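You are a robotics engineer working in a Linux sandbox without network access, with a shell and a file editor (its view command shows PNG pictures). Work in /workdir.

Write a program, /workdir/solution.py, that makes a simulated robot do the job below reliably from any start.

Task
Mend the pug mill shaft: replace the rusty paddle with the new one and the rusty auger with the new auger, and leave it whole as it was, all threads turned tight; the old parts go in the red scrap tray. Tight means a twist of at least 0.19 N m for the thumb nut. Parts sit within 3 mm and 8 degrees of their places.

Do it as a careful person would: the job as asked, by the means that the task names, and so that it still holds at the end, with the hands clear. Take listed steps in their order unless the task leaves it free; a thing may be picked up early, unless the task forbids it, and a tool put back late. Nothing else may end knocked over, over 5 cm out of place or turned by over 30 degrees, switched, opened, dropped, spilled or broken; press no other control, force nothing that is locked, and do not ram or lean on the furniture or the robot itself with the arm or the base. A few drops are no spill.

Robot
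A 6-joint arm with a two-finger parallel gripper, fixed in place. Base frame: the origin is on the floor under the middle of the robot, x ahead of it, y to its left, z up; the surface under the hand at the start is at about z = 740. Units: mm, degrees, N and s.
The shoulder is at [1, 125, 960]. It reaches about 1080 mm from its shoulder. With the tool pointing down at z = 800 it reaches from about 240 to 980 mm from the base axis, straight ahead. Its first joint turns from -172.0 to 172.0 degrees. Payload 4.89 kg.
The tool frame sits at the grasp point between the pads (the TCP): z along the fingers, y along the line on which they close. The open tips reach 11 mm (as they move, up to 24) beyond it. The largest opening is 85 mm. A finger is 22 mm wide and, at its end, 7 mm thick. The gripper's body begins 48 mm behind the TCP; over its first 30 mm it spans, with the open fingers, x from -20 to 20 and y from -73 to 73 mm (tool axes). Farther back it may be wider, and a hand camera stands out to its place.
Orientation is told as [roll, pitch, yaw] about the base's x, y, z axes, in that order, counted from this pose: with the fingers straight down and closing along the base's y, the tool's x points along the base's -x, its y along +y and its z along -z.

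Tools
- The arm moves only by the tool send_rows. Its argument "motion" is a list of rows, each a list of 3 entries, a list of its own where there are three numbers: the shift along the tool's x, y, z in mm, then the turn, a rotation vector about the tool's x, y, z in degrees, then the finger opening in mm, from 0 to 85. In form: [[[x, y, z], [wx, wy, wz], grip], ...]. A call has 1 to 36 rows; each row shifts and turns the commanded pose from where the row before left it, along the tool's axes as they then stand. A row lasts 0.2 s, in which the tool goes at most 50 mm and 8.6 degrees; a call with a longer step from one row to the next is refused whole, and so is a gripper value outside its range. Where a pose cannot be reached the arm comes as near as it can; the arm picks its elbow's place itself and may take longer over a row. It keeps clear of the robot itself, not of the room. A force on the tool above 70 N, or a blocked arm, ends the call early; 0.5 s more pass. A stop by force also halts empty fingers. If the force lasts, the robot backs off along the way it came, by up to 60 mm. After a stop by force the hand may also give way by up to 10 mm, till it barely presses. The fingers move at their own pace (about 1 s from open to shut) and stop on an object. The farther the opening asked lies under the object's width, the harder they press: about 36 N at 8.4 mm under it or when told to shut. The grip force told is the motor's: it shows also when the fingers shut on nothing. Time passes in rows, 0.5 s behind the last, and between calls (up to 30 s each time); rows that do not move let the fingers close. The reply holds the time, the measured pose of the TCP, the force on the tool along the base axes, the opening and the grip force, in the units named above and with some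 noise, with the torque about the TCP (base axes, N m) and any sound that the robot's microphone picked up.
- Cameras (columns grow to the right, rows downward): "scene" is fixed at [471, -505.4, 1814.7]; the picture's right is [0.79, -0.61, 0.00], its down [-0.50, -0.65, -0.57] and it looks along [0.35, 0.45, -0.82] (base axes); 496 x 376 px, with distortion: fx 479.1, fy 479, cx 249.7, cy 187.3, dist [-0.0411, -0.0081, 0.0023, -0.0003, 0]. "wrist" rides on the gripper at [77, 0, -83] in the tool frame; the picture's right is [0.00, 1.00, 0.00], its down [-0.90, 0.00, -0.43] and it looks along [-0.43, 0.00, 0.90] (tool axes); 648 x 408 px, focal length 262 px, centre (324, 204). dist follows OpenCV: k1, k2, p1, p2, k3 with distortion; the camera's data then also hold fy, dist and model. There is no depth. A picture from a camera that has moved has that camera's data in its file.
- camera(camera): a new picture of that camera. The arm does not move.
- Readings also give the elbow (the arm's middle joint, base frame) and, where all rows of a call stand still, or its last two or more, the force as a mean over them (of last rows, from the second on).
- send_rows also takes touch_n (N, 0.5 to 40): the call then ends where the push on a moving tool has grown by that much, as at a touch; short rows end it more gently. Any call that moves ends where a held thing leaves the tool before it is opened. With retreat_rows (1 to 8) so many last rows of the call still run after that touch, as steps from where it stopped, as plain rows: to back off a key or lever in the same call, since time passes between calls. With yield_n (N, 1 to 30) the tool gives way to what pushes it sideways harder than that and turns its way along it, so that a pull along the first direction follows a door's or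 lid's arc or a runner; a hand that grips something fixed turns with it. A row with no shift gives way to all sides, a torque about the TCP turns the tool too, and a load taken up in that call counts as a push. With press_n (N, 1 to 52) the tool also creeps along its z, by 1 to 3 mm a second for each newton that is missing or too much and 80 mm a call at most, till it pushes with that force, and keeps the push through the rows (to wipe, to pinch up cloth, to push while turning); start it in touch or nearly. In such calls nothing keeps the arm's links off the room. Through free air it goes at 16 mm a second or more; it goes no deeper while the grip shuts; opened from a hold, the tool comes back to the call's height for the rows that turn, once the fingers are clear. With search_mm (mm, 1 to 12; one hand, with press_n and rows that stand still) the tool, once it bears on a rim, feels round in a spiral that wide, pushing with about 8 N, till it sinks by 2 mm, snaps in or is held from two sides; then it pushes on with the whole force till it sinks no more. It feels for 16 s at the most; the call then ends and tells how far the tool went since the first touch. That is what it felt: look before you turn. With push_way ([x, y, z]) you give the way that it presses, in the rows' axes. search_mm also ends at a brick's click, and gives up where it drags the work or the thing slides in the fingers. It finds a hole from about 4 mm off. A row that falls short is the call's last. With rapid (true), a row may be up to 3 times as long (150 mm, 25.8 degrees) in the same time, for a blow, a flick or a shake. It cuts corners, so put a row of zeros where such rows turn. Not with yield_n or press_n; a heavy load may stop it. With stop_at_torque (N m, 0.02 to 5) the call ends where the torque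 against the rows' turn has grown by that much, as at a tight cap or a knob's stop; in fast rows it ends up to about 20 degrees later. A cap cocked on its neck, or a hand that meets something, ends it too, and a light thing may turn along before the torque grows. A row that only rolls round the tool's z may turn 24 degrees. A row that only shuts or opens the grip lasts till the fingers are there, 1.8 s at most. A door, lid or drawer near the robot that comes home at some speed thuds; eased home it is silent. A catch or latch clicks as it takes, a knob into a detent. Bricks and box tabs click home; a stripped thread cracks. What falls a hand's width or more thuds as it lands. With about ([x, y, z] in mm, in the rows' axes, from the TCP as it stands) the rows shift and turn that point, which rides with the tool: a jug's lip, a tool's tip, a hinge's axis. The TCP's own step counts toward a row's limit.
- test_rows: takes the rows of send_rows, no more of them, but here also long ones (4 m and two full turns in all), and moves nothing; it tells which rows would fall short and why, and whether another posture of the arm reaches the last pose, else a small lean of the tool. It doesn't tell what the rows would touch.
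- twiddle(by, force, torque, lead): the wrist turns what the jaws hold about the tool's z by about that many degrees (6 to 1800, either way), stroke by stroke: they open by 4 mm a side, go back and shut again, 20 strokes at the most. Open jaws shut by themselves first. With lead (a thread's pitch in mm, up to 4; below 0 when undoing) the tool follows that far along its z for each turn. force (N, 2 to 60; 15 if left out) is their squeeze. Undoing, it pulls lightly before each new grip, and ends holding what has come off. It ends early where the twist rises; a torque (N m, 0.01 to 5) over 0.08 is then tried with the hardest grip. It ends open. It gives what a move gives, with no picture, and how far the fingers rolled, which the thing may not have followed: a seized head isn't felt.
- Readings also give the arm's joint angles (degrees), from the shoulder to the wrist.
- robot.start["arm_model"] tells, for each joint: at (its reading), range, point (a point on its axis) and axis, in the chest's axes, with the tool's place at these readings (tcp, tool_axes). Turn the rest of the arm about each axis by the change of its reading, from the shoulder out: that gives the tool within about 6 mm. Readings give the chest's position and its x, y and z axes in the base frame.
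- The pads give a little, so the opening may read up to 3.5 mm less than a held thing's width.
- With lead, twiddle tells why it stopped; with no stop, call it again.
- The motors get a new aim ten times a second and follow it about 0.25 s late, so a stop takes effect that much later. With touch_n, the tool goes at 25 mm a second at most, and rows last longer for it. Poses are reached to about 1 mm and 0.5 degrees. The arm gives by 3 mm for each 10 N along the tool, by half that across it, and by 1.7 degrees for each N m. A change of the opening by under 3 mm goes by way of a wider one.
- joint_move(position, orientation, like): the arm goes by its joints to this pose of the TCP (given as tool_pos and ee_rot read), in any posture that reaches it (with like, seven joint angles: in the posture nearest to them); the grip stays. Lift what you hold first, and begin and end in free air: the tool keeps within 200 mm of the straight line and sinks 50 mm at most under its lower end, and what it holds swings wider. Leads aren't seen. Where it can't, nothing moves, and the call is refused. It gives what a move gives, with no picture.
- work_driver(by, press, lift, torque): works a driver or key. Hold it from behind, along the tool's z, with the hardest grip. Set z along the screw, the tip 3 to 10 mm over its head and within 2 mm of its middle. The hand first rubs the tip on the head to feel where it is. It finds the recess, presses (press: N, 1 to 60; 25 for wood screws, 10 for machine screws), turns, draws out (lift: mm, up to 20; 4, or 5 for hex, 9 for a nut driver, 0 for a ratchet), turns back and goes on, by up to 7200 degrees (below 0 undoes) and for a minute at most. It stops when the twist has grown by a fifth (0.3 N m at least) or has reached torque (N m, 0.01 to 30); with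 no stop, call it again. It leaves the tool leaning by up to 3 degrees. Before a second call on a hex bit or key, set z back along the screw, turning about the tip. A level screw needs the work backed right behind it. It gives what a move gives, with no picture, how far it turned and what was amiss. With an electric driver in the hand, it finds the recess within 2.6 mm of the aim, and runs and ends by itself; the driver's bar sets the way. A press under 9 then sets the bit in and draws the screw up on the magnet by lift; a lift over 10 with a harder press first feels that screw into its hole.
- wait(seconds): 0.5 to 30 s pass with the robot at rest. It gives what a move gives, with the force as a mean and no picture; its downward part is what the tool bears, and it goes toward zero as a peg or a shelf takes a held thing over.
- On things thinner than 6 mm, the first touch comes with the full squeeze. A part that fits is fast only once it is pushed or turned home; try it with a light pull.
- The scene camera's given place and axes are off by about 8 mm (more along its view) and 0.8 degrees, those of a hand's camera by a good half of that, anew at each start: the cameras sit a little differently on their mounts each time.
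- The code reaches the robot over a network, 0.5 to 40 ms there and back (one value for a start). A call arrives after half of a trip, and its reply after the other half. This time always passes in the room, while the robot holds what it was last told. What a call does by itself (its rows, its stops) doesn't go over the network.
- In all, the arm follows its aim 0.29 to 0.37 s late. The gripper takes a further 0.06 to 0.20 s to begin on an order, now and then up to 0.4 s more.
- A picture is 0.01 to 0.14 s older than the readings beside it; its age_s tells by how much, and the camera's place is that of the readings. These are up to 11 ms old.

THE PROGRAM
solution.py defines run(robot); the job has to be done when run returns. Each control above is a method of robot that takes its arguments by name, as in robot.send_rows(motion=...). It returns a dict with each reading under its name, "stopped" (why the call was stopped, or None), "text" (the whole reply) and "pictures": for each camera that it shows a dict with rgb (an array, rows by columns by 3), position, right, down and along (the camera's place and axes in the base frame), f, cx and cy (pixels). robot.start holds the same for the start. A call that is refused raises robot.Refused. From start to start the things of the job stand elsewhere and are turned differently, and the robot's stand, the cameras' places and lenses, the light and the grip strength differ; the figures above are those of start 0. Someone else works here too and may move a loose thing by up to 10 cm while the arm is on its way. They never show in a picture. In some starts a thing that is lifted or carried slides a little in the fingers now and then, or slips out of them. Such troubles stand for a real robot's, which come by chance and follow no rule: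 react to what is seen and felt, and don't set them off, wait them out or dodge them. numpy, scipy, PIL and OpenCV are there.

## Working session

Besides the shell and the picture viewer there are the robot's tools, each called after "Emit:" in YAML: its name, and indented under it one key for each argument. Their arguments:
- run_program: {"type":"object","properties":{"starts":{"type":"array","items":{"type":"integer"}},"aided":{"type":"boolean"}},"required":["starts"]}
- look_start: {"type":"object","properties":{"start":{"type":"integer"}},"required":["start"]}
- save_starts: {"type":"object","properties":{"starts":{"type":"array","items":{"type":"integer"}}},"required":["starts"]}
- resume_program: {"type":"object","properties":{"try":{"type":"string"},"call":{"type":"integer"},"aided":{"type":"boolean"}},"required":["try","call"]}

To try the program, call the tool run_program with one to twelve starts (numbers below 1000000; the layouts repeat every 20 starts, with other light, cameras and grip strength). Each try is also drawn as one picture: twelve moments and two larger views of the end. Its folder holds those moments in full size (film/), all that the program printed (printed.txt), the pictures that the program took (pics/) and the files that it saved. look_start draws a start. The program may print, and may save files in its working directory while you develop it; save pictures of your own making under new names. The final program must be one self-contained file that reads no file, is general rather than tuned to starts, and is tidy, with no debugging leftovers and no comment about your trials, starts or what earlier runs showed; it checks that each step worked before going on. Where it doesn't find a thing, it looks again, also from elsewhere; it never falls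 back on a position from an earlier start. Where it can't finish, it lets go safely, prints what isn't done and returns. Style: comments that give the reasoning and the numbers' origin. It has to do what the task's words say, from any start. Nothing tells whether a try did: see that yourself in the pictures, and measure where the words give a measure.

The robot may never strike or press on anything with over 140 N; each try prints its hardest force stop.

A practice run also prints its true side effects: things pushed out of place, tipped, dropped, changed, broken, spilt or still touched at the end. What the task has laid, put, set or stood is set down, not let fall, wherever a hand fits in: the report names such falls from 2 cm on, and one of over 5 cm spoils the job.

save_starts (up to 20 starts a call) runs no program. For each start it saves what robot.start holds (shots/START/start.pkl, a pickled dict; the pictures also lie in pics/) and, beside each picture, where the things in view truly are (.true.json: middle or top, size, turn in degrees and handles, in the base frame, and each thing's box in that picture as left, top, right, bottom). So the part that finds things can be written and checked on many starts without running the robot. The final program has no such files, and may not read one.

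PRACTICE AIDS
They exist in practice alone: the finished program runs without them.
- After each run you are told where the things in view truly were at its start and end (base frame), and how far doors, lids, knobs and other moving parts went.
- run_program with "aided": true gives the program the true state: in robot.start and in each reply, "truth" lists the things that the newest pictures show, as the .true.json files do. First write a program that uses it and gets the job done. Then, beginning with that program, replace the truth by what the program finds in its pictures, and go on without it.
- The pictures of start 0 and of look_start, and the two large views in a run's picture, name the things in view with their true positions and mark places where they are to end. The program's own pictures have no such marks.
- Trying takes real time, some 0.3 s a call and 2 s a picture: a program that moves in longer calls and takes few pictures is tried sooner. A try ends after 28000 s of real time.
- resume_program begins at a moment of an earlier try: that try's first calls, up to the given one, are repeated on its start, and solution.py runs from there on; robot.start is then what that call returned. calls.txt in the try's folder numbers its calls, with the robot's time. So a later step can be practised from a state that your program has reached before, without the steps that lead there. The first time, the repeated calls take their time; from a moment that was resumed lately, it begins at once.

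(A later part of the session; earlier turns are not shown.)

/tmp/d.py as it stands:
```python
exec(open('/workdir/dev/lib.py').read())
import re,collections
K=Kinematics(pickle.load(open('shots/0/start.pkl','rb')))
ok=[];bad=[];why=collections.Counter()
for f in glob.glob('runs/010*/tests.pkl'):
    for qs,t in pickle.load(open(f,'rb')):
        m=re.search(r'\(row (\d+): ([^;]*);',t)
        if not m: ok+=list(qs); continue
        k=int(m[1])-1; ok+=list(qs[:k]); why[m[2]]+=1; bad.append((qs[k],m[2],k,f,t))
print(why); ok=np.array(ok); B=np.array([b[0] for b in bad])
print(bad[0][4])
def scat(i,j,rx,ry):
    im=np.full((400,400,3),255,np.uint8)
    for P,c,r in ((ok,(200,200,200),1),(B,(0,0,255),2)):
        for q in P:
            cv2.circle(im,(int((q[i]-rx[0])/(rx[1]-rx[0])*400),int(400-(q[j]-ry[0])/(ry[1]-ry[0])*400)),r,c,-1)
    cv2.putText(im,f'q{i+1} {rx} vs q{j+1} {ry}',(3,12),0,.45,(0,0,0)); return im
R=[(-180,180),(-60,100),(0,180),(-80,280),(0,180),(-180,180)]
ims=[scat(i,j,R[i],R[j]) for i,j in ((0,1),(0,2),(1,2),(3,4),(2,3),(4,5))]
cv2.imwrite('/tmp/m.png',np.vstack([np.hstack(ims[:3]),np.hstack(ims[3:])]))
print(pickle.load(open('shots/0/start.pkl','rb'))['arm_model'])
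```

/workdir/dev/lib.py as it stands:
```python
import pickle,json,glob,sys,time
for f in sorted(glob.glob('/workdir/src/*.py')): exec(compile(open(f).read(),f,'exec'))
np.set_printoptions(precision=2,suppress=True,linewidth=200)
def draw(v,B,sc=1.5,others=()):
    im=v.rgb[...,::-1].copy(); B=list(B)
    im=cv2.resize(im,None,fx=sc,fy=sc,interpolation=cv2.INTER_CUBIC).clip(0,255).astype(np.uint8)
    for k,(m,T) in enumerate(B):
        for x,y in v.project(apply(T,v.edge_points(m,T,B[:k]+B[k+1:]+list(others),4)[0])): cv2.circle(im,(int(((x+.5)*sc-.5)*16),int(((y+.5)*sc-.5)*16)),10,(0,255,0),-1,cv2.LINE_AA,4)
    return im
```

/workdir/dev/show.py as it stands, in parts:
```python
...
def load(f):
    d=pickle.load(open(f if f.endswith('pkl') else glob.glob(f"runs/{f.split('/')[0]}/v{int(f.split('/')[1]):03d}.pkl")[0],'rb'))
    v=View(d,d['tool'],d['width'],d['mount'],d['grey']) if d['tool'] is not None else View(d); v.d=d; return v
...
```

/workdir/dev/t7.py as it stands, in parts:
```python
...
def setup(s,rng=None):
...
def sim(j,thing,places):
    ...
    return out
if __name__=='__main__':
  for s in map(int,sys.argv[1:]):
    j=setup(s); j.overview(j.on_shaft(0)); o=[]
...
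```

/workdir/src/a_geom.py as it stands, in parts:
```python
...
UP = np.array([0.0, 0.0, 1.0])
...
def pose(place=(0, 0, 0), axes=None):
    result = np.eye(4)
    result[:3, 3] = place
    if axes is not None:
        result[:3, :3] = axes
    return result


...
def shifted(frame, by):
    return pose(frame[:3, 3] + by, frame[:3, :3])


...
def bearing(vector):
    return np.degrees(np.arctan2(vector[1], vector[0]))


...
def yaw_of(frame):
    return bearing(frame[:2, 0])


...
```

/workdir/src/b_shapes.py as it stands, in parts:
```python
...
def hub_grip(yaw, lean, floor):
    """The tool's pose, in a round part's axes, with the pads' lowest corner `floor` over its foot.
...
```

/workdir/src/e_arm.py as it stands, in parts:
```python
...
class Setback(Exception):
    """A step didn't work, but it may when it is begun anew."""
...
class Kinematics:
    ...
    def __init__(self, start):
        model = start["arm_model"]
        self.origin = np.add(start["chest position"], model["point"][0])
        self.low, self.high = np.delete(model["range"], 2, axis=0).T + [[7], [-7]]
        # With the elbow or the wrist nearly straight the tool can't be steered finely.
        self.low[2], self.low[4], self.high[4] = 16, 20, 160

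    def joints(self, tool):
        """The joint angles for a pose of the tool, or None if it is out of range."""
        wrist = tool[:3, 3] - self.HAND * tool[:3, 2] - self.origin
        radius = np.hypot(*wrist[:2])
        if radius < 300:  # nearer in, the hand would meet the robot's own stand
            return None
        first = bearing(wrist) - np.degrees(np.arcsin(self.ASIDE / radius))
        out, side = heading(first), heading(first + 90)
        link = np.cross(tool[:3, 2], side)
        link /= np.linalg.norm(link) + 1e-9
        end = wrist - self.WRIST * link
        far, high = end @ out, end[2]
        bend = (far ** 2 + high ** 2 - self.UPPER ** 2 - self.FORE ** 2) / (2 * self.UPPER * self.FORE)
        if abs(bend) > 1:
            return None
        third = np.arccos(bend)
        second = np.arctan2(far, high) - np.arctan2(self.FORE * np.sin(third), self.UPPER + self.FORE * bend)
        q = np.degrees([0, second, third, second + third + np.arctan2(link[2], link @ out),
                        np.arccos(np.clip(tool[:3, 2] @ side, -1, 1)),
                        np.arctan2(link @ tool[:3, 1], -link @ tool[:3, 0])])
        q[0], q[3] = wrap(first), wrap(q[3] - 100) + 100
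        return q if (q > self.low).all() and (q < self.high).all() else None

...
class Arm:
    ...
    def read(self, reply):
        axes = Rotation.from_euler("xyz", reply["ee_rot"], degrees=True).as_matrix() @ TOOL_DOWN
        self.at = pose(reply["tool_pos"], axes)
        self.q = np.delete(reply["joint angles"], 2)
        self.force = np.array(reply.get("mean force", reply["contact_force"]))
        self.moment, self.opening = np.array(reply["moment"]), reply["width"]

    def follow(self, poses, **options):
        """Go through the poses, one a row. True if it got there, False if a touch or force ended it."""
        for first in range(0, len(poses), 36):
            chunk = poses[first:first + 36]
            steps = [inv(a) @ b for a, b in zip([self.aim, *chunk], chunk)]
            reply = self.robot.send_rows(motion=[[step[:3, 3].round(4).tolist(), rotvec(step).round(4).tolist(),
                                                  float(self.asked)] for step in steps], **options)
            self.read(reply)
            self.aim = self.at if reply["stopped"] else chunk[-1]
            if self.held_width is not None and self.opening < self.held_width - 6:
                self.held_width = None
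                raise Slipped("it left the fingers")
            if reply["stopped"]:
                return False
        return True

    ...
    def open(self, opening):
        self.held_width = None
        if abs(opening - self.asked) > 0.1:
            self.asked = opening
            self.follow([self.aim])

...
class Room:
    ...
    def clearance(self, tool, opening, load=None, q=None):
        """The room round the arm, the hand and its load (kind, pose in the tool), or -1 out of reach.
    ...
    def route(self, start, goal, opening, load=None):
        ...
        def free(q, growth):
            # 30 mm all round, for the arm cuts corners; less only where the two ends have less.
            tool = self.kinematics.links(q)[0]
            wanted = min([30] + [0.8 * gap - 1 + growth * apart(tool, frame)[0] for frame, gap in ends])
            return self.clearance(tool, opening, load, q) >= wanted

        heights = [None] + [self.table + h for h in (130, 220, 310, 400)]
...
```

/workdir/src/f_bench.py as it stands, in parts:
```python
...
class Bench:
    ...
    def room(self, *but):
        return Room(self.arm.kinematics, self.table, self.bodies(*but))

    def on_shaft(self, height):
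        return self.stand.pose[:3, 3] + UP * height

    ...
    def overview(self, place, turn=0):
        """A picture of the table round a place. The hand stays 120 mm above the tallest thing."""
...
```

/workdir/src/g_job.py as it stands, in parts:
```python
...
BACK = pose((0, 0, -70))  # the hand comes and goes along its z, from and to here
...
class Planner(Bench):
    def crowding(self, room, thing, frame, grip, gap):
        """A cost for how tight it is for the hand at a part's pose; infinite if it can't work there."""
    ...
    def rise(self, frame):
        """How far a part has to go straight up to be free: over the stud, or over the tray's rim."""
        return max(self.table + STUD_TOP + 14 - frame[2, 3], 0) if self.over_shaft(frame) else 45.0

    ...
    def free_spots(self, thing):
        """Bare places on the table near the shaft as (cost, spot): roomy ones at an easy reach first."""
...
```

View /tmp/m.png

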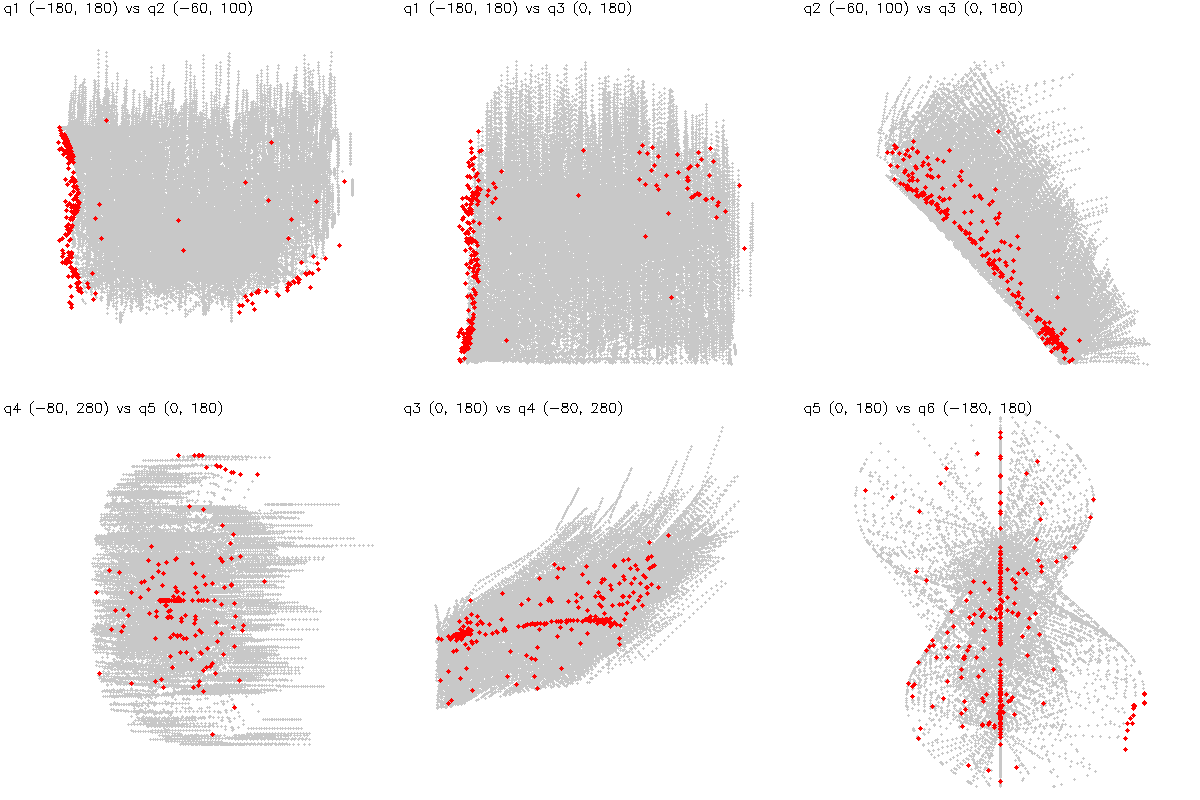

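```bash
cd /workdir; cat >> /tmp/d.py <<'EOF'
print('neg side')
for a in range(-30,75,5):
    b=B[(B[:,1]>=a)&(B[:,1]<a+5)&(B[:,0]<0)&(B[:,4]<145)]; o=ok[(ok[:,1]>=a)&(ok[:,1]<a+5)]
    b2=B[(B[:,1]>=a)&(B[:,1]<a+5)&(B[:,0]>0)&(B[:,4]<145)]
    print(a, 'bad max',np.sort(b[:,0])[::-1][:3],'ok min',o[:,0].min().round(1),'   | pos bad min',np.sort(b2[:,0])[:3],'ok max',o[:,0].max().round(1))
print(B[B[:,4]>140])
print(ok[(ok[:,4]>145)&(ok[:,5]<-80)][::3])
for s in range(20):
    d=pickle.load(open(f'shots/{s}/start.pkl','rb')); print(s,d['joint angles'],d['chest position'])
EOF
python /tmp/d.py | tail -n +4
```

```text
neg side
-30 bad max [] ok min -83.6    | pos bad min [35.18] ok max 28.4
-25 bad max [-116.05 -116.05 -117.72] ok min -104.6    | pos bad min [35.44 38.49 42.43] ok max 34.8
-20 bad max [ -94.02  -95.44 -106.5 ] ok min -106.1    | pos bad min [41.03 46.37 51.03] ok max 70.0
-15 bad max [ -99.94 -100.98 -108.26] ok min -108.9    | pos bad min [79.55 81.03 83.76] ok max 86.3
-10 bad max [ -96.48 -110.45 -110.99] ok min -112.4    | pos bad min [94.75 95.71 98.51] ok max 102.5
-5 bad max [-115.47 -115.49 -115.77] ok min -115.5    | pos bad min [112.8] ok max 110.9
0 bad max [-116.8  -117.78 -118.91] ok min -114.8    | pos bad min [125.91] ok max 115.0
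5 bad max [-114.54 -115.36 -116.71] ok min -114.7    | pos bad min [] ok max 118.9
10 bad max [-113.27 -114.06 -114.23] ok min -114.1    | pos bad min [] ok max 125.0
15 bad max [-108.86 -108.96 -109.16] ok min -110.1    | pos bad min [] ok max 125.0
20 bad max [-109.29 -109.67 -110.11] ok min -109.9    | pos bad min [] ok max 137.1
25 bad max [-111.26 -111.87 -112.  ] ok min -110.6    | pos bad min [] ok max 137.1
30 bad max [-113.65 -118.07 -118.66] ok min -112.5    | pos bad min [] ok max 135.6
35 bad max [-113.86 -114.19 -114.56] ok min -115.4    | pos bad min [] ok max 135.6
40 bad max [-116.35 -116.83 -117.06] ok min -120.6    | pos bad min [] ok max 135.6
45 bad max [-121.49 -121.68 -122.13] ok min -125.6    | pos bad min [] ok max 135.6
50 bad max [] ok min -117.5    | pos bad min [] ok max 121.6
55 bad max [] ok min -117.0    | pos bad min [] ok max 121.5
60 bad max [] ok min -116.0    | pos bad min [] ok max 121.5
65 bad max [] ok min -111.9    | pos bad min [] ok max 121.4
70 bad max [] ok min -91.0    | pos bad min [] ok max 117.9
[[  79.92    4.57   98.66  115.09  150.31  -95.92]
 [-113.11   -9.1   109.16   94.94  154.89  -84.35]
 [  91.72   -5.09  108.28  114.56  150.36  -95.38]
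 [ 129.9    27.56   68.2    98.56  154.97  -93.08]
 [ 104.6    19.53   82.12  122.82  148.84 -106.32]
 [  64.37   42.97   45.92  106.22  149.57 -110.95]
 [ -88.36    4.44  102.87  136.38  146.68 -124.22]
 [  62.08   19.84   83.8   130.26  147.46 -117.59]
 [  82.49   12.19   91.18  118.21  149.95 -104.35]
 [ 102.33   -2.79  107.11   99.67  154.91  -84.88]
 [ -90.58   18.19   81.51  102.31  154.97  -92.88]
 [ -19.03   11.6    92.18  118.75  149.93  -97.41]
 [ -83.76   51.82   27.     80.83  154.98  -92.23]
 [  40.71   27.16   73.49  127.94  147.26 -111.28]
 [ -93.82   12.46   90.47  115.39  150.25  -94.62]
 [ -14.89   -0.11  112.06  151.64  146.69 -134.8 ]]
[[ 76.27   3.55  97.73 112.35 146.29 -87.85]
 [-44.27  16.51  77.34  83.15 146.33 -81.67]
 [102.33  -5.27 105.98  96.07 154.91 -84.88]
 [-75.    48.54  30.86  81.29 150.92 -82.93]]
0 [25.2, -10.8, 0.0, 84.8, 73.9, 90.0, 25.2] [-0.0, -0.2, 960.0]
1 [56.5, -0.7, 0.0, 88.9, 88.2, 90.0, 56.5] [-0.1, -0.3, 960.0]
2 [-7.0, -15.4, 0.0, 98.0, 82.6, 90.0, -7.0] [0.0, 0.1, 959.8]
3 [51.4, -7.4, 0.0, 85.7, 78.2, 90.0, 51.4] [0.0, 0.1, 960.0]
4 [-42.9, -7.7, 0.0, 82.8, 75.1, 90.0, -42.9] [0.3, -0.1, 960.0]
5 [-17.3, -16.6, 0.0, 88.3, 71.8, 90.0, -17.4] [0.0, -0.0, 960.0]
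6 [-12.9, -11.8, 0.0, 87.2, 75.4, 90.0, -12.9] [0.1, -0.1, 960.0]
7 [-35.2, 3.1, 0.0, 79.6, 82.7, 90.0, -35.2] [-0.0, 0.2, 960.0]
8 [-117.9, 48.9, 0.0, 18.0, 66.9, 90.0, -117.9] [0.0, -0.1, 960.0]
9 [-64.1, -0.2, 0.0, 83.8, 83.7, 90.0, -64.1] [-0.1, 0.1, 959.9]
10 [-52.2, 0.8, 0.0, 80.7, 81.5, 90.0, -52.2] [0.2, -0.0, 959.9]
11 [-56.7, -8.2, 0.0, 94.4, 86.3, 90.0, -56.8] [0.2, -0.0, 960.0]
12 [49.5, -7.1, 0.0, 94.8, 87.7, 90.0, 49.5] [0.1, -0.0, 959.9]
13 [61.9, -5.6, 0.0, 81.6, 76.0, 90.0, 61.9] [-0.1, -0.1, 960.1]
14 [38.9, -11.1, 0.0, 96.7, 85.6, 90.0, 38.9] [-0.1, -0.0, 960.1]
15 [-26.5, -7.6, 0.0, 91.8, 84.2, 90.0, -26.5] [0.2, 0.1, 959.8]
16 [72.9, -3.9, 0.0, 79.3, 75.4, 90.0, 72.9] [0.1, 0.0, 959.9]
17 [31.9, -0.1, 0.0, 88.4, 88.2, 90.0, 31.9] [-0.0, -0.0, 960.1]
18 [41.9, -1.7, 0.0, 89.1, 87.4, 90.0, 41.9] [0.0, 0.1, 960.2]
19 [-48.3, 0.7, 0.0, 79.0, 79.8, 90.0, -48.3] [0.0, 0.1, 960.0]
```

```bash
cd /workdir; ls runs/009_start7 | grep -v pkl; cat runs/009_start7/printed.txt; grep -v '^    #' runs/009_start7/log.txt | cut -c1-200; du -sh runs; df -h . | tail -1
```

```text
calls.txt
film
film.png
log.txt
pics
printed.txt
solution.py
[0s #0] survey
[27s #15] move thumb nut table_places
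[131s #59] move rusty auger tray_places
[166s #75] move good paddle table_places
[206s #92] move rusty paddle tray_places
[245s #108] move new paddle shaft_places
Setback: it left the fingers
[291s #131] move new paddle shaft_places
[348s #161] move good paddle shaft_places
[411s #195] move new auger shaft_places
[458s #226] move thumb nut shaft_places
Setback: it left the fingers
[494s #250] move thumb nut shaft_places
[532s #273] tighten
The shaft is mended.
end t 619.7 calls 317 pics 32 cpu 29
[0s #0] survey
[0s #0] overview 
  -> survey cpu 4.1 stand [700.2 -50.4 740.7] yaw 89.95 mount [0.1 1.2 2.3] [-0.3 -0.   0.2] leaflet False
     rusty paddle: [700.2 -50.4 850.7] yaw 89.9 tilt 0.0  ERR [ 0.2 -0.4  0.7] yaw -0.1 truetilt 0
     scrap tray: [701.9 258.  744.6] yaw 89.6 tilt 0.1  ERR [ 1.9 -2.   0.6] yaw -0.4 truetilt None
     new auger: [ 796.  -338.5  767.6] yaw 46.9 tilt 0.0  ERR [-0.  -0.5  0.6] yaw 0.9 truetilt 0
     new paddle: [944.1  11.6 754.6] yaw 87.9 tilt 0.0  ERR [ 0.1 -0.4  0.6] yaw -0.1 truetilt 0
[27s #15] move thumb nut table_places
[27s #15] unscrew
[27s #15] reach thumb nut 
  -> reach cpu 0.1 thumb nut: [700.2 -50.4 955.7] yaw 179.4 tilt 0.0  ERR [ 0.2 -0.4  0.7] yaw -0.0 truetilt 0 lean 0
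[97s #41] nut_holds
  -> nut_holds cpu 0.0 True
[108s #47] nut_holds
  -> nut_holds cpu 0.0 False
[111s #49] lift
[113s #50] set_down table_places
[113s #50] choose thumb nut  <lambda>
  -> choose cpu 0.0 grip lean 0 goal [ 595.2 -232.3  740.7] yaw 9 tilt 0
  -> check_grip slid [-1.8  0.4  1.5] [-0.  -1.5  0. ] thumb nut: [ 595.9 -233.   794.1] yaw 8.6 tilt 1.4  ERR [ 1.9 -0.   0.1] yaw -0.0 truetilt 0
[128s #56] let_go
[131s #59] move rusty auger tray_places
[131s #59] choose rusty auger  <lambda>
  -> choose cpu 0.0 grip lean 0 goal [671.6 295.4 744.6] yaw -150 tilt 0
[131s #59] reach rusty auger  
  -> reach cpu 0.1 rusty auger: [700.2 -50.4 919.7] yaw 89.9 tilt 0.0  ERR [ 0.2 -0.4  0.7] yaw -0.1 truetilt 0 lean 0
[145s #66] lift
[150s #67] set_down tray_places
[150s #67] choose rusty auger  <lambda>
  -> choose cpu 0.0 grip lean 0 goal [671.6 295.4 744.6] yaw -150 tilt 0
  -> check_grip slid [0.1 0.4 2.3] [ 0.1 -0.4  0.4] rusty auger: [669.2 296.7 814.8] yaw -151.0 tilt 0.3  ERR [0.2 0.7 0.8] yaw -0.0 truetilt 0
[162s #72] let_go
[166s #75] move good paddle table_places
[166s #75] choose good paddle  <lambda>
  -> choose cpu 0.0 grip lean 42 goal [458.7  14.3 740.7] yaw 32 tilt 0
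[166s #75] reach good paddle  
  -> reach cpu 0.1 good paddle: [700.2 -50.4 878.7] yaw 179.9 tilt 0.0  ERR [ 0.2 -0.4  0.7] yaw -0.1 truetilt 0 lean 42
[180s #82] lift
[185s #83] set_down table_places
[185s #83] choose good paddle  <lambda>
  -> choose cpu 0.0 grip lean 42 goal [458.7  14.3 740.7] yaw 32 tilt 0
  -> check_grip slid [ 0.1  0.7 -0.4] [-0.1  0.   0.2] good paddle: [459.7  13.4 802.3] yaw 31.7 tilt 0.2  ERR [ 0.7 -0.6  1.3] yaw -0.3 truetilt 0
[202s #89] let_go
[206s #92] move rusty paddle tray_places
[206s #92] choose rusty paddle  <lambda>
  -> choose cpu 0.9 grip lean 42 goal [736.1 236.7 744.7] yaw -120 tilt 0
[206s #92] reach rusty paddle  
  -> reach cpu 0.4 rusty paddle: [700.2 -50.4 850.7] yaw 89.9 tilt 0.0  ERR [ 0.2 -0.4  0.7] yaw -0.1 truetilt 0 lean 42
[219s #98] lift
[225s #99] set_down tray_places
[225s #99] choose rusty paddle  <lambda>
  -> choose cpu 0.2 grip lean 42 goal [736.1 236.7 744.7] yaw -120 tilt 0
  -> check_grip slid [-0.3  0.4 -0.1] [-0.   0.2 -0. ] rusty paddle: [735.7 237.3 803.8] yaw -120.3 tilt 0.2  ERR [-0.3  0.3  0.8] yaw -0.3 truetilt 0
[241s #105] let_go
[245s #108] move new paddle shaft_places
[245s #108] locate new paddle
  -> locate cpu 0.1 new paddle: [944.1  11.7 754.6] yaw 87.7 tilt 0.0  ERR [ 0.1 -0.3  0.6] yaw -0.3 truetilt 0
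[252s #112] choose new paddle  seat_goals
  -> choose cpu 0.0 grip lean 42 goal [700.2 -50.4 836.7] yaw 90 tilt 0
[252s #112] reach new paddle  
  -> reach cpu 0.1 new paddle: [944.2  11.8 754.4] yaw 87.6 tilt 0.0  ERR [ 0.2 -0.2  0.4] yaw -0.4 truetilt 0 lean 42
[264s #119] lift
[266s #120] choose new paddle  seat_goals
  -> choose cpu 0.0 grip lean 42 goal [700.2 -50.4 836.7] yaw 90 tilt 0
!!! [269s #121] SETBACK it left the fingers
[269s #121] locate new paddle
[271s #122] overview  
[284s #128] inspect new paddle 
  -> locate cpu 11.9 new paddle: [929.9  22.2 754.6] yaw 75.1 tilt 0.6  ERR [-0.1  0.2  0.6] yaw 0.1 truetilt 0
[291s #131] move new paddle shaft_places
[291s #131] locate new paddle
  -> locate cpu 0.1 new paddle: [929.7  22.1 754.7] yaw 75.1 tilt 0.6  ERR [-0.3  0.1  0.7] yaw 0.1 truetilt 0
[298s #134] choose new paddle  seat_goals
  -> choose cpu 0.0 grip lean 42 goal [700.2 -50.4 836.7] yaw -90 tilt 0
[298s #134] reach new paddle  
  -> reach cpu 0.1 new paddle: [929.6  22.  754.5] yaw 75.2 tilt 0.6  ERR [-0.4  0.   0.5] yaw 0.2 truetilt 0 lean 42
[313s #143] lift
[315s #144] choose new paddle  seat_goals
  -> choose cpu 0.0 grip lean 42 goal [700.2 -50.4 836.7] yaw -90 tilt 0
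  -> check_grip slid [-0.6  0.2 -0.2] [ 0.5 -0.4 -0.2] new paddle: [701.4 -51.5 996.4] yaw -90.1 tilt 0.9  ERR [ 0.4 -0.5  1.4] yaw -0.1 truetilt 1
[326s #148] slide_home 
  -> slide_home cpu 0.0 True off [0.2 0.1 0.5]
[344s #158] let_go
[348s #161] move good paddle shaft_places
[348s #161] locate good paddle
  -> locate cpu 0.2 good paddle: [458.2  14.2 754.6] yaw 31.6 tilt 0.0  ERR [0.2 0.2 0.6] yaw -0.4 truetilt 0
[356s #165] choose good paddle  seat_goals
  -> choose cpu 0.0 grip lean 42 goal [700.2 -50.4 864.7] yaw 180 tilt 0
[356s #165] reach good paddle  
  -> reach cpu 0.1 good paddle: [458.3  14.2 754.4] yaw 31.7 tilt 0.0  ERR [0.3 0.2 0.4] yaw -0.3 truetilt 0 lean 42
[371s #172] lift
[374s #173] choose good paddle  seat_goals
  -> choose cpu 0.0 grip lean 42 goal [700.2 -50.4 864.7] yaw 180 tilt 0
  -> check_grip slid [-0.8  0.3 -0. ] [ 0.1  0.  -0.2] good paddle: [701.1 -49.9 995.2] yaw -179.7 tilt 0.4  ERR [0.1 0.1 1.2] yaw 0.3 truetilt 0
[386s #177] slide_home 
  -> slide_home cpu 0.0 True off [-0.1  0.6  0.2]
[406s #192] let_go
[411s #195] move new auger shaft_places
[411s #195] locate new auger
  -> locate cpu 0.2 new auger: [ 796.8 -337.8  767.5] yaw 46.4 tilt 0.0  ERR [0.8 0.2 0.5] yaw 0.4 truetilt 0
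[418s #199] choose new auger  seat_goals
  -> choose cpu 0.0 grip lean 0 goal [700.2 -50.4 892.7] yaw 90 tilt 0
[418s #199] reach new auger  
  -> reach cpu 0.1 new auger: [ 797.  -337.9  767.3] yaw 46.4 tilt 0.1  ERR [1.  0.1 0.3] yaw 0.4 truetilt 0 lean 0
[429s #207] lift
[432s #208] choose new auger  seat_goals
  -> choose cpu 0.0 grip lean 0 goal [700.2 -50.4 892.7] yaw 90 tilt 0
  -> check_grip slid [0.1 0.6 2.8] [ 0.9  0.1 -0.3] new auger: [ 701.2  -50.5 1004.9] yaw 89.9 tilt 0.8  ERR [0.2 0.5 0.9] yaw -0.1 truetilt 0
[437s #211] slide_home 
  -> slide_home cpu 0.0 True off [-0.3  0.8  0.4]
[453s #223] let_go
[458s #226] move thumb nut shaft_places
[458s #226] locate thumb nut
  -> locate cpu 0.2 thumb nut: [ 592.9 -232.6  749.2] yaw 6.7 tilt 0.0  ERR [0.9 0.4 1.2] yaw -0.0 truetilt 0
[464s #230] choose thumb nut  seat_goals
  -> choose cpu 0.5 grip lean 0 goal [700.2 -50.4 947.2] yaw 30 tilt 0
[464s #230] reach thumb nut  
  -> reach cpu 0.1 thumb nut: [ 592.7 -232.6  749.3] yaw 6.7 tilt 0.0  ERR [0.7 0.4 1.3] yaw -0.0 truetilt 0 lean 0
[475s #238] lift
[478s #239] choose thumb nut  seat_goals
  -> choose cpu 0.0 grip lean 0 goal [700.2 -50.4 947.2] yaw 30 tilt 0
!!! [482s #240] SETBACK it left the fingers
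[482s #240] locate thumb nut
[483s #241] overview  
[490s #247] inspect thumb nut 
  -> locate cpu 2.3 thumb nut: [ 622.3 -196.5  748.9] yaw 100.5 tilt 1.0  ERR [ 1.3 -0.5  0.9] yaw 0.0 truetilt 0
[494s #250] move thumb nut shaft_places
[494s #250] locate thumb nut
  -> locate cpu 0.1 thumb nut: [ 622.2 -196.6  748.9] yaw 101.7 tilt 1.0  ERR [ 1.2 -0.6  0.9] yaw 0.0 truetilt 0
[498s #253] choose thumb nut  seat_goals
  -> choose cpu 0.5 grip lean 0 goal [700.2 -50.4 947.2] yaw 90 tilt 0
[498s #253] reach thumb nut  
  -> reach cpu 0.1 thumb nut: [ 622.  -196.4  749.1] yaw 101.7 tilt 1.0  ERR [ 1.  -0.4  1.1] yaw 0.0 truetilt 0 lean 1
[512s #263] lift
[514s #264] choose thumb nut  seat_goals
  -> choose cpu 0.0 grip lean 0 goal [700.2 -50.4 947.2] yaw 90 tilt 0
  -> check_grip slid [-0.9  0.3  0.9] [-0.1 -1.7  0. ] thumb nut: [701.9 -51.2 988.1] yaw 89.7 tilt 2.1  ERR [ 1.9 -0.2  0.1] yaw -0.0 truetilt 1
[519s #267] slip_nut_on 
  -> slip_nut_on cpu 0.0 True off [ 1.3 -0.1  6.8]
[528s #270] let_go
[532s #273] tighten
[532s #273] reach thumb nut 
  -> reach cpu 0.0 thumb nut: [700.2 -50.4 963.2] yaw 147.4 tilt 0.0  ERR [  0.2   0.6 -24.8] yaw -0.0 truetilt 1 lean 0
[549s #280] nut_holds
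  -> nut_holds cpu 0.0 True
[608s #306] nip_up
  -> nip_up cpu 0.0 True
[612s #311] let_go
[616s #314] overview 
end t 619.7 calls 317 pics 32 cpu 29
369M	runs
/dev/vda        252G  1.8G   80G   3% /
```

```bash
cd /workdir; python - <<'EOF'
import re
p='src/e_arm.py'; s=open(p).read()
s=s.replace('''        # With the elbow or the wrist nearly straight the tool can't be steered finely.
        self.low[2], self.low[4], self.high[4] = 16, 20, 160
''','''        # With the elbow or the wrist nearly straight the tool can't be steered finely, and
        # beyond 146 degrees of the fifth joint the camera meets the wrist's housing.
        self.low[2], self.low[4], self.high[4] = 16, 20, 143
        self.barred = []  # postures that the robot has turned down

    def allows(self, q):
        """Whether these angles are in range and keep the upper arm off the robot's body.

        The first joint's ends depend on the second; they are what test_rows accepts, less 2 degrees."""
        least = np.interp(q[1], (-20, -5, 25, 45, 50), (-90, -107, -107, -117, -120))
        most = np.interp(q[1], (-25, -15, 0, 10), (25, 60, 105, 115))
        return ((q > self.low).all() and (q < self.high).all() and least < q[0] < most
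                and all(np.abs(q - other)[:5].max() > 4 for other in self.barred))
''')
s=s.replace("return q if (q > self.low).all() and (q < self.high).all() else None","return q if self.allows(q) else None")
s=s.replace('''            self.aim = self.at if reply["stopped"] else chunk[-1]
''','''            short = "out of reach" in reply["text"]
            self.aim = self.at if reply["stopped"] or short else chunk[-1]
''')
s=s.replace('''            if reply["stopped"]:
                return False
''','''            if short:
                self.kinematics.barred.append(self.q)
                raise Setback("the arm fell short of a pose")
            if reply["stopped"]:
                return False
''')
s=s.replace('''            return self.clearance(tool, opening, load, q) >= wanted
''','''            allowed = self.kinematics.allows(q) or np.abs(q - start)[:5].max() < 5
            return allowed and self.clearance(tool, opening, load, q) >= wanted
''')
open(p,'w').write(s)
EOF
(python dev/t7.py 8 9 10 11 4 0 1 2 3 5 > /tmp/a.txt 2>&1 &) ; python dev/t7.py 16 6 7 12 13 14 15 17 18 19 > /tmp/b.txt 2>&1; sleep 5; cat /tmp/a.txt /tmp/b.txt
```

```text
Traceback (most recent call last):
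  File "/workdir/dev/t7.py", line 45, in <module>
    o.append(sim(j,th,pl))
             ~~~^^^^^^^^^
  File "/workdir/dev/t7.py", line 22, in sim
    c=j.choose(thing,grips if thing.fallen else grips[:12],where(thing))
  File "/workdir/src/g_job.py", line 68, in choose
    pairs = [(a + b, grip, goal) for a, grip in grips for b, goal in goals(thing, grip)]
                                                                     ~~~~~^^^^^^^^^^^^^
  File "/workdir/src/g_job.py", line 88, in seat_goals
    seat = self.stand.pose @ stack_seats()[len(self.stack)]
                             ~~~~~~~~~~~~~^^^^^^^^^^^^^^^^^
IndexError: list index out of range
16 493 -120/10 | -45/40 | 45/40 | 120/10 | thumb nut>tab l0 c1.0/0.0 | rusty aug>tra l0 c0.3/0.0 | good padd>tab l42 c1.4/11.8 | rusty pad>tra l42 c1.1/4.3 | new paddl>sha l42 c0.0/2.5 | good padd>sha l42 c11.8/2.6 | new auger>sha l0 c0.0/0.4 | thumb nut>sha l0 c0.0/2.4
6 453 -120/10 | -45/40 | 45/40 | 120/10 | thumb nut>tab l0 c1.0/0.0 | rusty aug>tra l15 c0.3/0.0 | good padd>tab l42 c1.1/0.0 | rusty pad>tra l42 c1.4/7.4 | new paddl>sha l42 c0.0/2.5 | good padd>sha l42 c0.0/2.5 | new auger>sha l30 c0.3/0.8 | thumb nut>sha l0 c0.0/2.4
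7 527 -120/10 | -45/40 | 45/40 | 120/10 | thumb nut>tab l0 c1.0/0.0 | rusty aug>tra l0 c0.3/0.0 | good padd>tab l42 c1.1/0.0 | rusty pad>tra l42 c1.1/4.3 | new paddl>sha l42 c0.0/2.6 | good padd>sha l42 c0.0/2.5 | new auger>sha l0 c0.0/0.4 | thumb nut>sha l0 c0.0/2.4
12 432 -120/10 | -45/40 | 45/40 | 120/10 | thumb nut>tab l0 c1.1/0.0 | rusty aug>tra l0 c0.3/0.0 | good padd>tab l42 c1.1/0.0 | rusty pad>tra l42 c1.1/3.9 | new paddl>sha l42 c0.0/2.5 | good padd>sha l42 c0.0/2.5 | new auger>sha l0 c0.0/0.4 | thumb nut>sha l0 c0.0/2.4
13 453 -120/10 | -45/40 | 45/40 | 120/10 | thumb nut>tab l0 c1.0/0.0 | rusty aug>tra l15 c0.3/0.0 | good padd>tab l42 c1.1/0.0 | rusty pad>tra l42 c1.1/6.4 | new paddl>sha l42 c0.0/2.5 | good padd>sha l42 c0.0/2.5 | new auger>sha l0 c0.0/0.4 | thumb nut>sha l0 c0.0/2.4
14 407 -75/10 | -45/40 | 45/40 | 90/10 | thumb nut>tab l0 c1.1/0.0 | rusty aug>tra l0 c0.3/0.0 | good padd>tab l42 c1.1/0.0 | rusty pad>tra l42 c1.1/3.9 | new paddl>sha l42 c0.0/2.5 | good padd>sha l42 c0.0/2.5 | new auger>sha l0 c0.0/0.4 | thumb nut>sha l0 c0.0/2.4
15 440 -105/10 | -45/40 | 45/40 | 105/10 | thumb nut>tab l0 c1.1/0.0 | rusty aug>tra l0 c0.3/0.0 | good padd>tab l42 c1.1/0.0 | rusty pad>tra l42 c1.1/3.9 | new paddl>tab l20 c0.0/0.0 !! new paddl>sha l42 c0.0/2.6 | good padd>sha l42 c0.0/2.5 | new auger>sha l0 c0.0/0.4 | thumb nut>sha l0 c0.0/2.4
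17 495 -120/10 | -45/40 | 45/40 | 120/10 | thumb nut>tab l0 c1.0/0.0 | rusty aug>tra l15 c0.3/0.0 | good padd>tab l42 c1.1/0.0 | rusty pad>tra l42 c1.1/4.3 | new paddl>sha l42 c0.0/2.5 | good padd>sha l42 c0.0/2.5 | new auger>sha l0 c0.0/0.4 | thumb nut>sha l0 c0.0/2.4
18 460 -120/10 | -45/40 | 45/40 | 120/10 | thumb nut>tab l0 c1.0/0.0 | rusty aug>tra l0 c0.3/0.0 | good padd>tab l42 c1.1/0.0 | rusty pad>tra l42 c1.1/4.3 | new paddl>sha l42 c0.0/2.5 | good padd>sha l42 c0.0/2.5 | new auger>sha l0 c0.0/0.4 | thumb nut>sha l0 c0.0/2.4
19 510 -120/10 | -45/40 | 45/40 | 120/10 | thumb nut>tab l0 c1.0/0.0 | rusty aug>tra l0 c0.3/0.0 | good padd>tab l42 c1.1/0.1 | rusty pad>tra l42 c1.1/4.3 | new paddl>sha l42 c2.8/2.5 | good padd>sha l42 c0.1/2.5 | new auger>sha l0 c0.0/0.4 | thumb nut>sha l0 c0.0/2.4
```

```bash
cd /workdir; cat > /tmp/e.py <<'EOF'
exec(open('/workdir/dev/t7.py').read().split("if __name__=='__main__':\n  for")[0])
s=8; j=setup(s)
for t in [j.stand,j.leaflet,j.tray,j.new_auger,j.new_paddle]: print(t.name,t.pose[:3,3],yaw_of(t.pose),bearing(t.pose[:3,3]))
K=j.arm.kinematics; al=K.allows; K.allows=lambda q:True
for th in j.stack[2:4]:
    for yaw in (0,180):
      for skew in (0,-15,15,-25,25):
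        for lean in (42,):
            g=hub_grip(yaw+skew,lean,3); T=th.pose@g
            print(th.name,yaw,skew,lean,K.joints(T),K.joints(shifted(T,UP*j.rise(th.pose))),K.joints(T@BACK), j.crowding(j.room(th,*j.stack[j.stack.index(th):]),th,th.pose,g,16))
EOF
python /tmp/e.py
```

```text
shaft [ 247. -813.  740.] -135.0 -73.1005346032391
leaflet [  151.59 -1113.3    739.9 ] -127.82117173924313 -82.24639410382598
scrap tray [ 467. -594.  740.] -135.0 -51.82573757591805
new auger [ 404. -893.  740.] -127.00000000000001 -65.65764195256641
new paddle [  66. -860.  740.] -106.0 -85.61148418420224
rusty paddle 0 0 42 [-76.27  51.56  73.13 149.74 124.89  50.75] [-76.27  42.17  67.17 134.39 124.89  50.75] [-73.11  45.32  75.76 144.07 126.17  54.3 ] 1.0630973901680938
rusty paddle 0 -15 42 [-74.97  54.66  63.5  131.25 130.27  70.22] [-74.97  46.81  55.88 115.77 130.27  70.22] [-71.65  50.4   62.62 123.33 130.95  74.49] 1.4025422214114092
rusty paddle 0 15 42 [-78.51  49.2   80.44 163.65 116.31  33.31] [-78.51  38.71  75.4  148.1  116.31  33.31] [-75.88  41.55  85.61 160.05 117.76  35.78] 1.402542221411442
rusty paddle 0 -25 42 [-74.61  57.54  55.26 116.93 131.83  83.81] [-74.61  51.1   45.73 100.97 131.83  83.81] [-71.35  55.11  51.15 107.47 131.99  88.19] 1.6661390503118323
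rusty paddle 0 25 42 [-80.5   47.9   84.26 170.25 109.24  22.8 ] [-80.5   36.84  79.57 154.49 109.24  22.8 ] [-78.46  39.52  90.71 167.74 110.49  24.52] 1.6661390503118323
rusty paddle 180 0 42 None None None inf
rusty paddle 180 -15 42 [ -96.04   74.04   14.     60.13   57.24 -134.39] None None inf
rusty paddle 180 15 42 None None None inf
rusty paddle 180 -25 42 [ -97.06   64.     35.53   77.26   53.42 -124.5 ] [ -97.06   65.57   11.21   54.51   53.42 -124.5 ] [ -99.77   68.04   19.43   63.38   54.49 -127.59] 1.6661390503118323
rusty paddle 180 25 42 None None None inf
good paddle 0 0 42 [-95.6   43.36  85.73 158.84  58.87 -42.13] [-95.6   34.9   80.92 145.57  58.87 -42.13] [-98.79  34.82  91.53 154.37  57.33 -45.42] 1.0630973901680836
good paddle 0 -15 42 [-92.77  42.67  89.14 168.95  68.77 -25.56] [-92.77  33.65  84.78 155.57  68.77 -25.56] [-95.12  33.37  96.4  166.14  67.36 -27.59] 1.402542221411434
good paddle 0 15 42 [-97.47  44.79  79.83 143.66  51.83 -60.83] [-97.47  37.24  74.23 130.51  51.83 -60.83] [-101.03   37.6    83.31  137.22   50.74  -65.18] 1.4025422214114092
good paddle 0 -25 42 [-90.45  42.59  90.12 172.87  76.48 -15.49] [-90.45  33.38  85.93 159.46  76.48 -15.49] [-92.    33.06  97.86 170.78  75.48 -16.71] 1.666139050311835
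good paddle 0 25 42 [-98.15  46.39  74.27 131.13  49.09 -74.24] [-98.15  39.63  67.89 117.99  49.09 -74.24] [-101.75   40.43   75.73  123.52   48.53  -78.96] 1.6661390503118323
good paddle 180 0 42 None None None inf
good paddle 180 -15 42 None None None inf
good paddle 180 15 42 None None None inf
good paddle 180 -25 42 None None None inf
good paddle 180 25 42 None None None inf
```

Emit:
look_start:
  start: 8

```text
t: 0.0
tool_pos: [-186.5, -753.2, 1151.0]
ee_rot: [0.0, 0.0, 0.0]
contact_force: [0.8, 0.3, 0.8]
moment: [0.0, 0.0, 0.03]
width: 85.4
grasp_force: 0.0
joint angles: [-117.9, 48.9, 0.0, 18.0, 66.9, 90.0, -117.9]
elbow: [-81.8, -286.2, 1239.5]
chest position: [0.0, -0.1, 960.0]
chest axes: [[1.0, 0.0, 0.0], [0.0, 1.0, 0.0], [0.0, 0.0, 1.0]]
pictures: runs/011_start8/pics/000_scene.png, runs/011_start8/pics/000_wrist.png
```

```bash
cd /workdir; sed -i 's/^        o.append(sim(j,th,pl))/        o.append(sim(j,th,pl))\n        if "NO GRIP" in o[-1]: break/' dev/t7.py; python dev/t7.py 8 9 10 11 4 0 1 2 3 5
```

```text
Traceback (most recent call last):
  File "/workdir/dev/t7.py", line 45, in <module>
    o.append(sim(j,th,pl))
             ~~~^^^^^^^^^
  File "/workdir/dev/t7.py", line 22, in sim
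    c=j.choose(thing,grips if thing.fallen else grips[:12],where(thing))
  File "/workdir/src/g_job.py", line 68, in choose
    pairs = [(a + b, grip, goal) for a, grip in grips for b, goal in goals(thing, grip)]
                                                                     ~~~~~^^^^^^^^^^^^^
  File "/workdir/src/g_job.py", line 88, in seat_goals
    seat = self.stand.pose @ stack_seats()[len(self.stack)]
                             ~~~~~~~~~~~~~^^^^^^^^^^^^^^^^^
IndexError: list index out of range
```

View /workdir/runs/011_start8/pics/000_wrist.png

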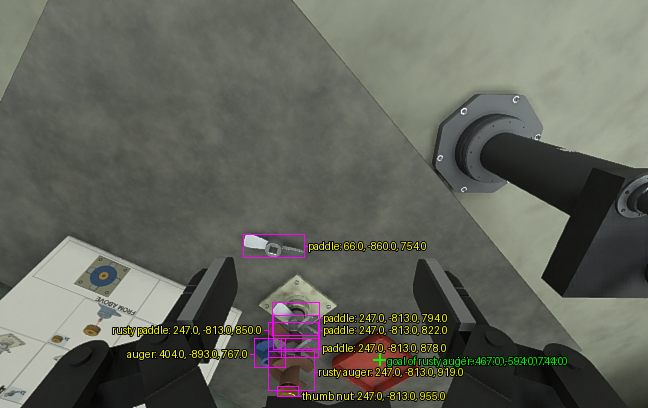

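View /workdir/runs/011_start8/pics/000_scene.png

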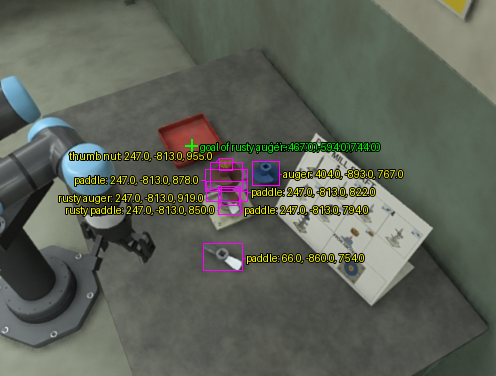

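```bash
cd /workdir; sed -i 's/if "NO GRIP" in o\[-1\]: break/if "NO" in o[-1]: break/' dev/t7.py; python dev/t7.py 8 9 10 11 4 0 1 2 3 5 | sed -e 's/^\([0-9]* [0-9]*\) .* thumb nut>tab/\1 nut/'
```

```text
8 195 nut l0 c1.1/0.0 | rusty aug>tra l0 c0.3/0.0 | good padd>tab l42 c1.1/0.0 | rusty pad>tra l42 c1.1/3.9 NOWAY
9 508 nut l0 c1.0/0.0 | rusty aug>tra l0 c0.3/0.0 | good padd>tab l42 c1.1/0.0 | rusty pad>tra l42 c1.1/4.3 | new paddl>sha l42 c0.0/2.5 | good padd>sha l42 c0.0/2.5 | new auger>sha l0 c0.0/0.4 | thumb nut>sha l0 c0.0/2.4
10 460 nut l0 c1.0/0.0 | rusty aug>tra l0 c0.3/0.0 | good padd>tab l42 c1.1/0.0 | rusty pad>tra l42 c1.1/4.3 | new paddl>sha l42 c0.5/2.5 | good padd>sha l42 c0.0/2.5 | new auger>sha l0 c0.0/0.4 | thumb nut>sha l0 c0.0/2.4
11 508 nut l0 c1.0/0.0 | rusty aug>tra l15 c0.3/0.0 | good padd>tab l42 c1.1/0.9 | rusty pad>tra l42 c1.1/4.3 | new paddl>sha l42 c0.0/2.5 | good padd>sha l42 c0.9/2.5 | new auger>sha l0 c0.0/0.4 | thumb nut>sha l0 c0.0/2.4
4 492 nut l0 c1.0/0.0 | rusty aug>tra l0 c0.3/0.0 | good padd>tab l42 c1.1/0.0 | rusty pad>tra l42 c1.1/4.3 | new paddl>sha l42 c0.0/2.5 | good padd>sha l42 c0.0/2.5 | new auger>sha l0 c0.0/0.4 | thumb nut>sha l0 c0.0/2.4
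0 478 nut l0 c1.0/0.0 | rusty aug>tra l0 c0.3/0.0 | good padd>tab l42 c1.1/0.0 | rusty pad>tra l42 c1.1/4.3 | new paddl>sha l42 c0.0/2.5 | good padd>sha l42 c0.0/2.5 | new auger>sha l0 c0.0/0.4 | thumb nut>sha l0 c0.0/2.4
1 444 nut l0 c1.0/0.0 | rusty aug>tra l0 c0.3/0.0 | good padd>tab l42 c1.1/0.0 | rusty pad>tra l42 c1.1/4.3 | new paddl>sha l42 c0.1/2.5 | good padd>sha l42 c0.0/2.5 | new auger>sha l0 c0.0/0.4 | thumb nut>sha l0 c0.0/2.4
2 447 nut l0 c1.1/0.0 | rusty aug>tra l0 c0.3/0.0 | good padd>tab l42 c1.1/0.0 | rusty pad>tra l42 c1.1/3.9 | new paddl>sha l42 c0.0/2.5 | good padd>sha l42 c0.0/2.5 | new auger>sha l0 c0.0/0.4 | thumb nut>sha l0 c0.0/2.4
3 446 nut l0 c1.0/0.0 | rusty aug>tra l15 c0.3/0.0 | good padd>tab l42 c1.1/0.0 | rusty pad>tra l42 c1.1/4.3 | new paddl>sha l42 c3.6/2.5 | good padd>sha l42 c0.0/2.5 | new auger>sha l0 c0.0/0.4 | thumb nut>sha l0 c0.0/2.4
5 454 nut l0 c1.0/0.0 | rusty aug>tra l0 c0.3/0.0 | good padd>tab l42 c1.1/0.0 | rusty pad>tra l42 c1.1/4.3 | new paddl>sha l42 c0.0/2.5 | good padd>sha l42 c0.0/2.5 | new auger>sha l0 c0.0/0.4 | thumb nut>sha l0 c0.0/2.4
```

```bash
cd /workdir; cat > /tmp/e.py <<'EOF'
exec(open('/workdir/dev/t7.py').read().split("if __name__=='__main__':\n  for")[0])
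s=16; j=setup(s)
for t in [j.stand,j.leaflet,j.tray,j.new_auger,j.new_paddle]: print(t.name,t.pose[:3,3],yaw_of(t.pose),bearing(t.pose[:3,3]))
j.overview(j.on_shaft(0))
top=j.stack[3]
print(sim(j,j.nut,j.table_places),j.nut.pose[:3,3]); print(sim(j,j.old_auger,j.tray_places))
print(j.free_spots(top))
EOF
python /tmp/e.py
```

```text
shaft [495. 636. 740.] -45.00000000000001 52.10631057760653
leaflet [761.07 567.77 739.99] -58.87217348991069 36.723540638218914
scrap tray [276. 856. 740.] -45.00000000000001 72.12912642152035
new auger [560. 330. 740.] -23.000000000000004 30.510237406115554
new paddle [355. 481. 740.] 158.0 53.57097787110542
thumb nut>tab l0 c1.0/0.0 [643.49 487.51 740.  ]
rusty aug>tra l0 c0.3/0.0
[(np.float64(4.499257096839026), array([559.7 , 877.48, 740.  ])), (np.float64(5.544953133356213), array([549.35, 838.84, 740.  ])), (np.float64(6.574297045815658), array([620.  , 852.51, 740.  ]))]
```

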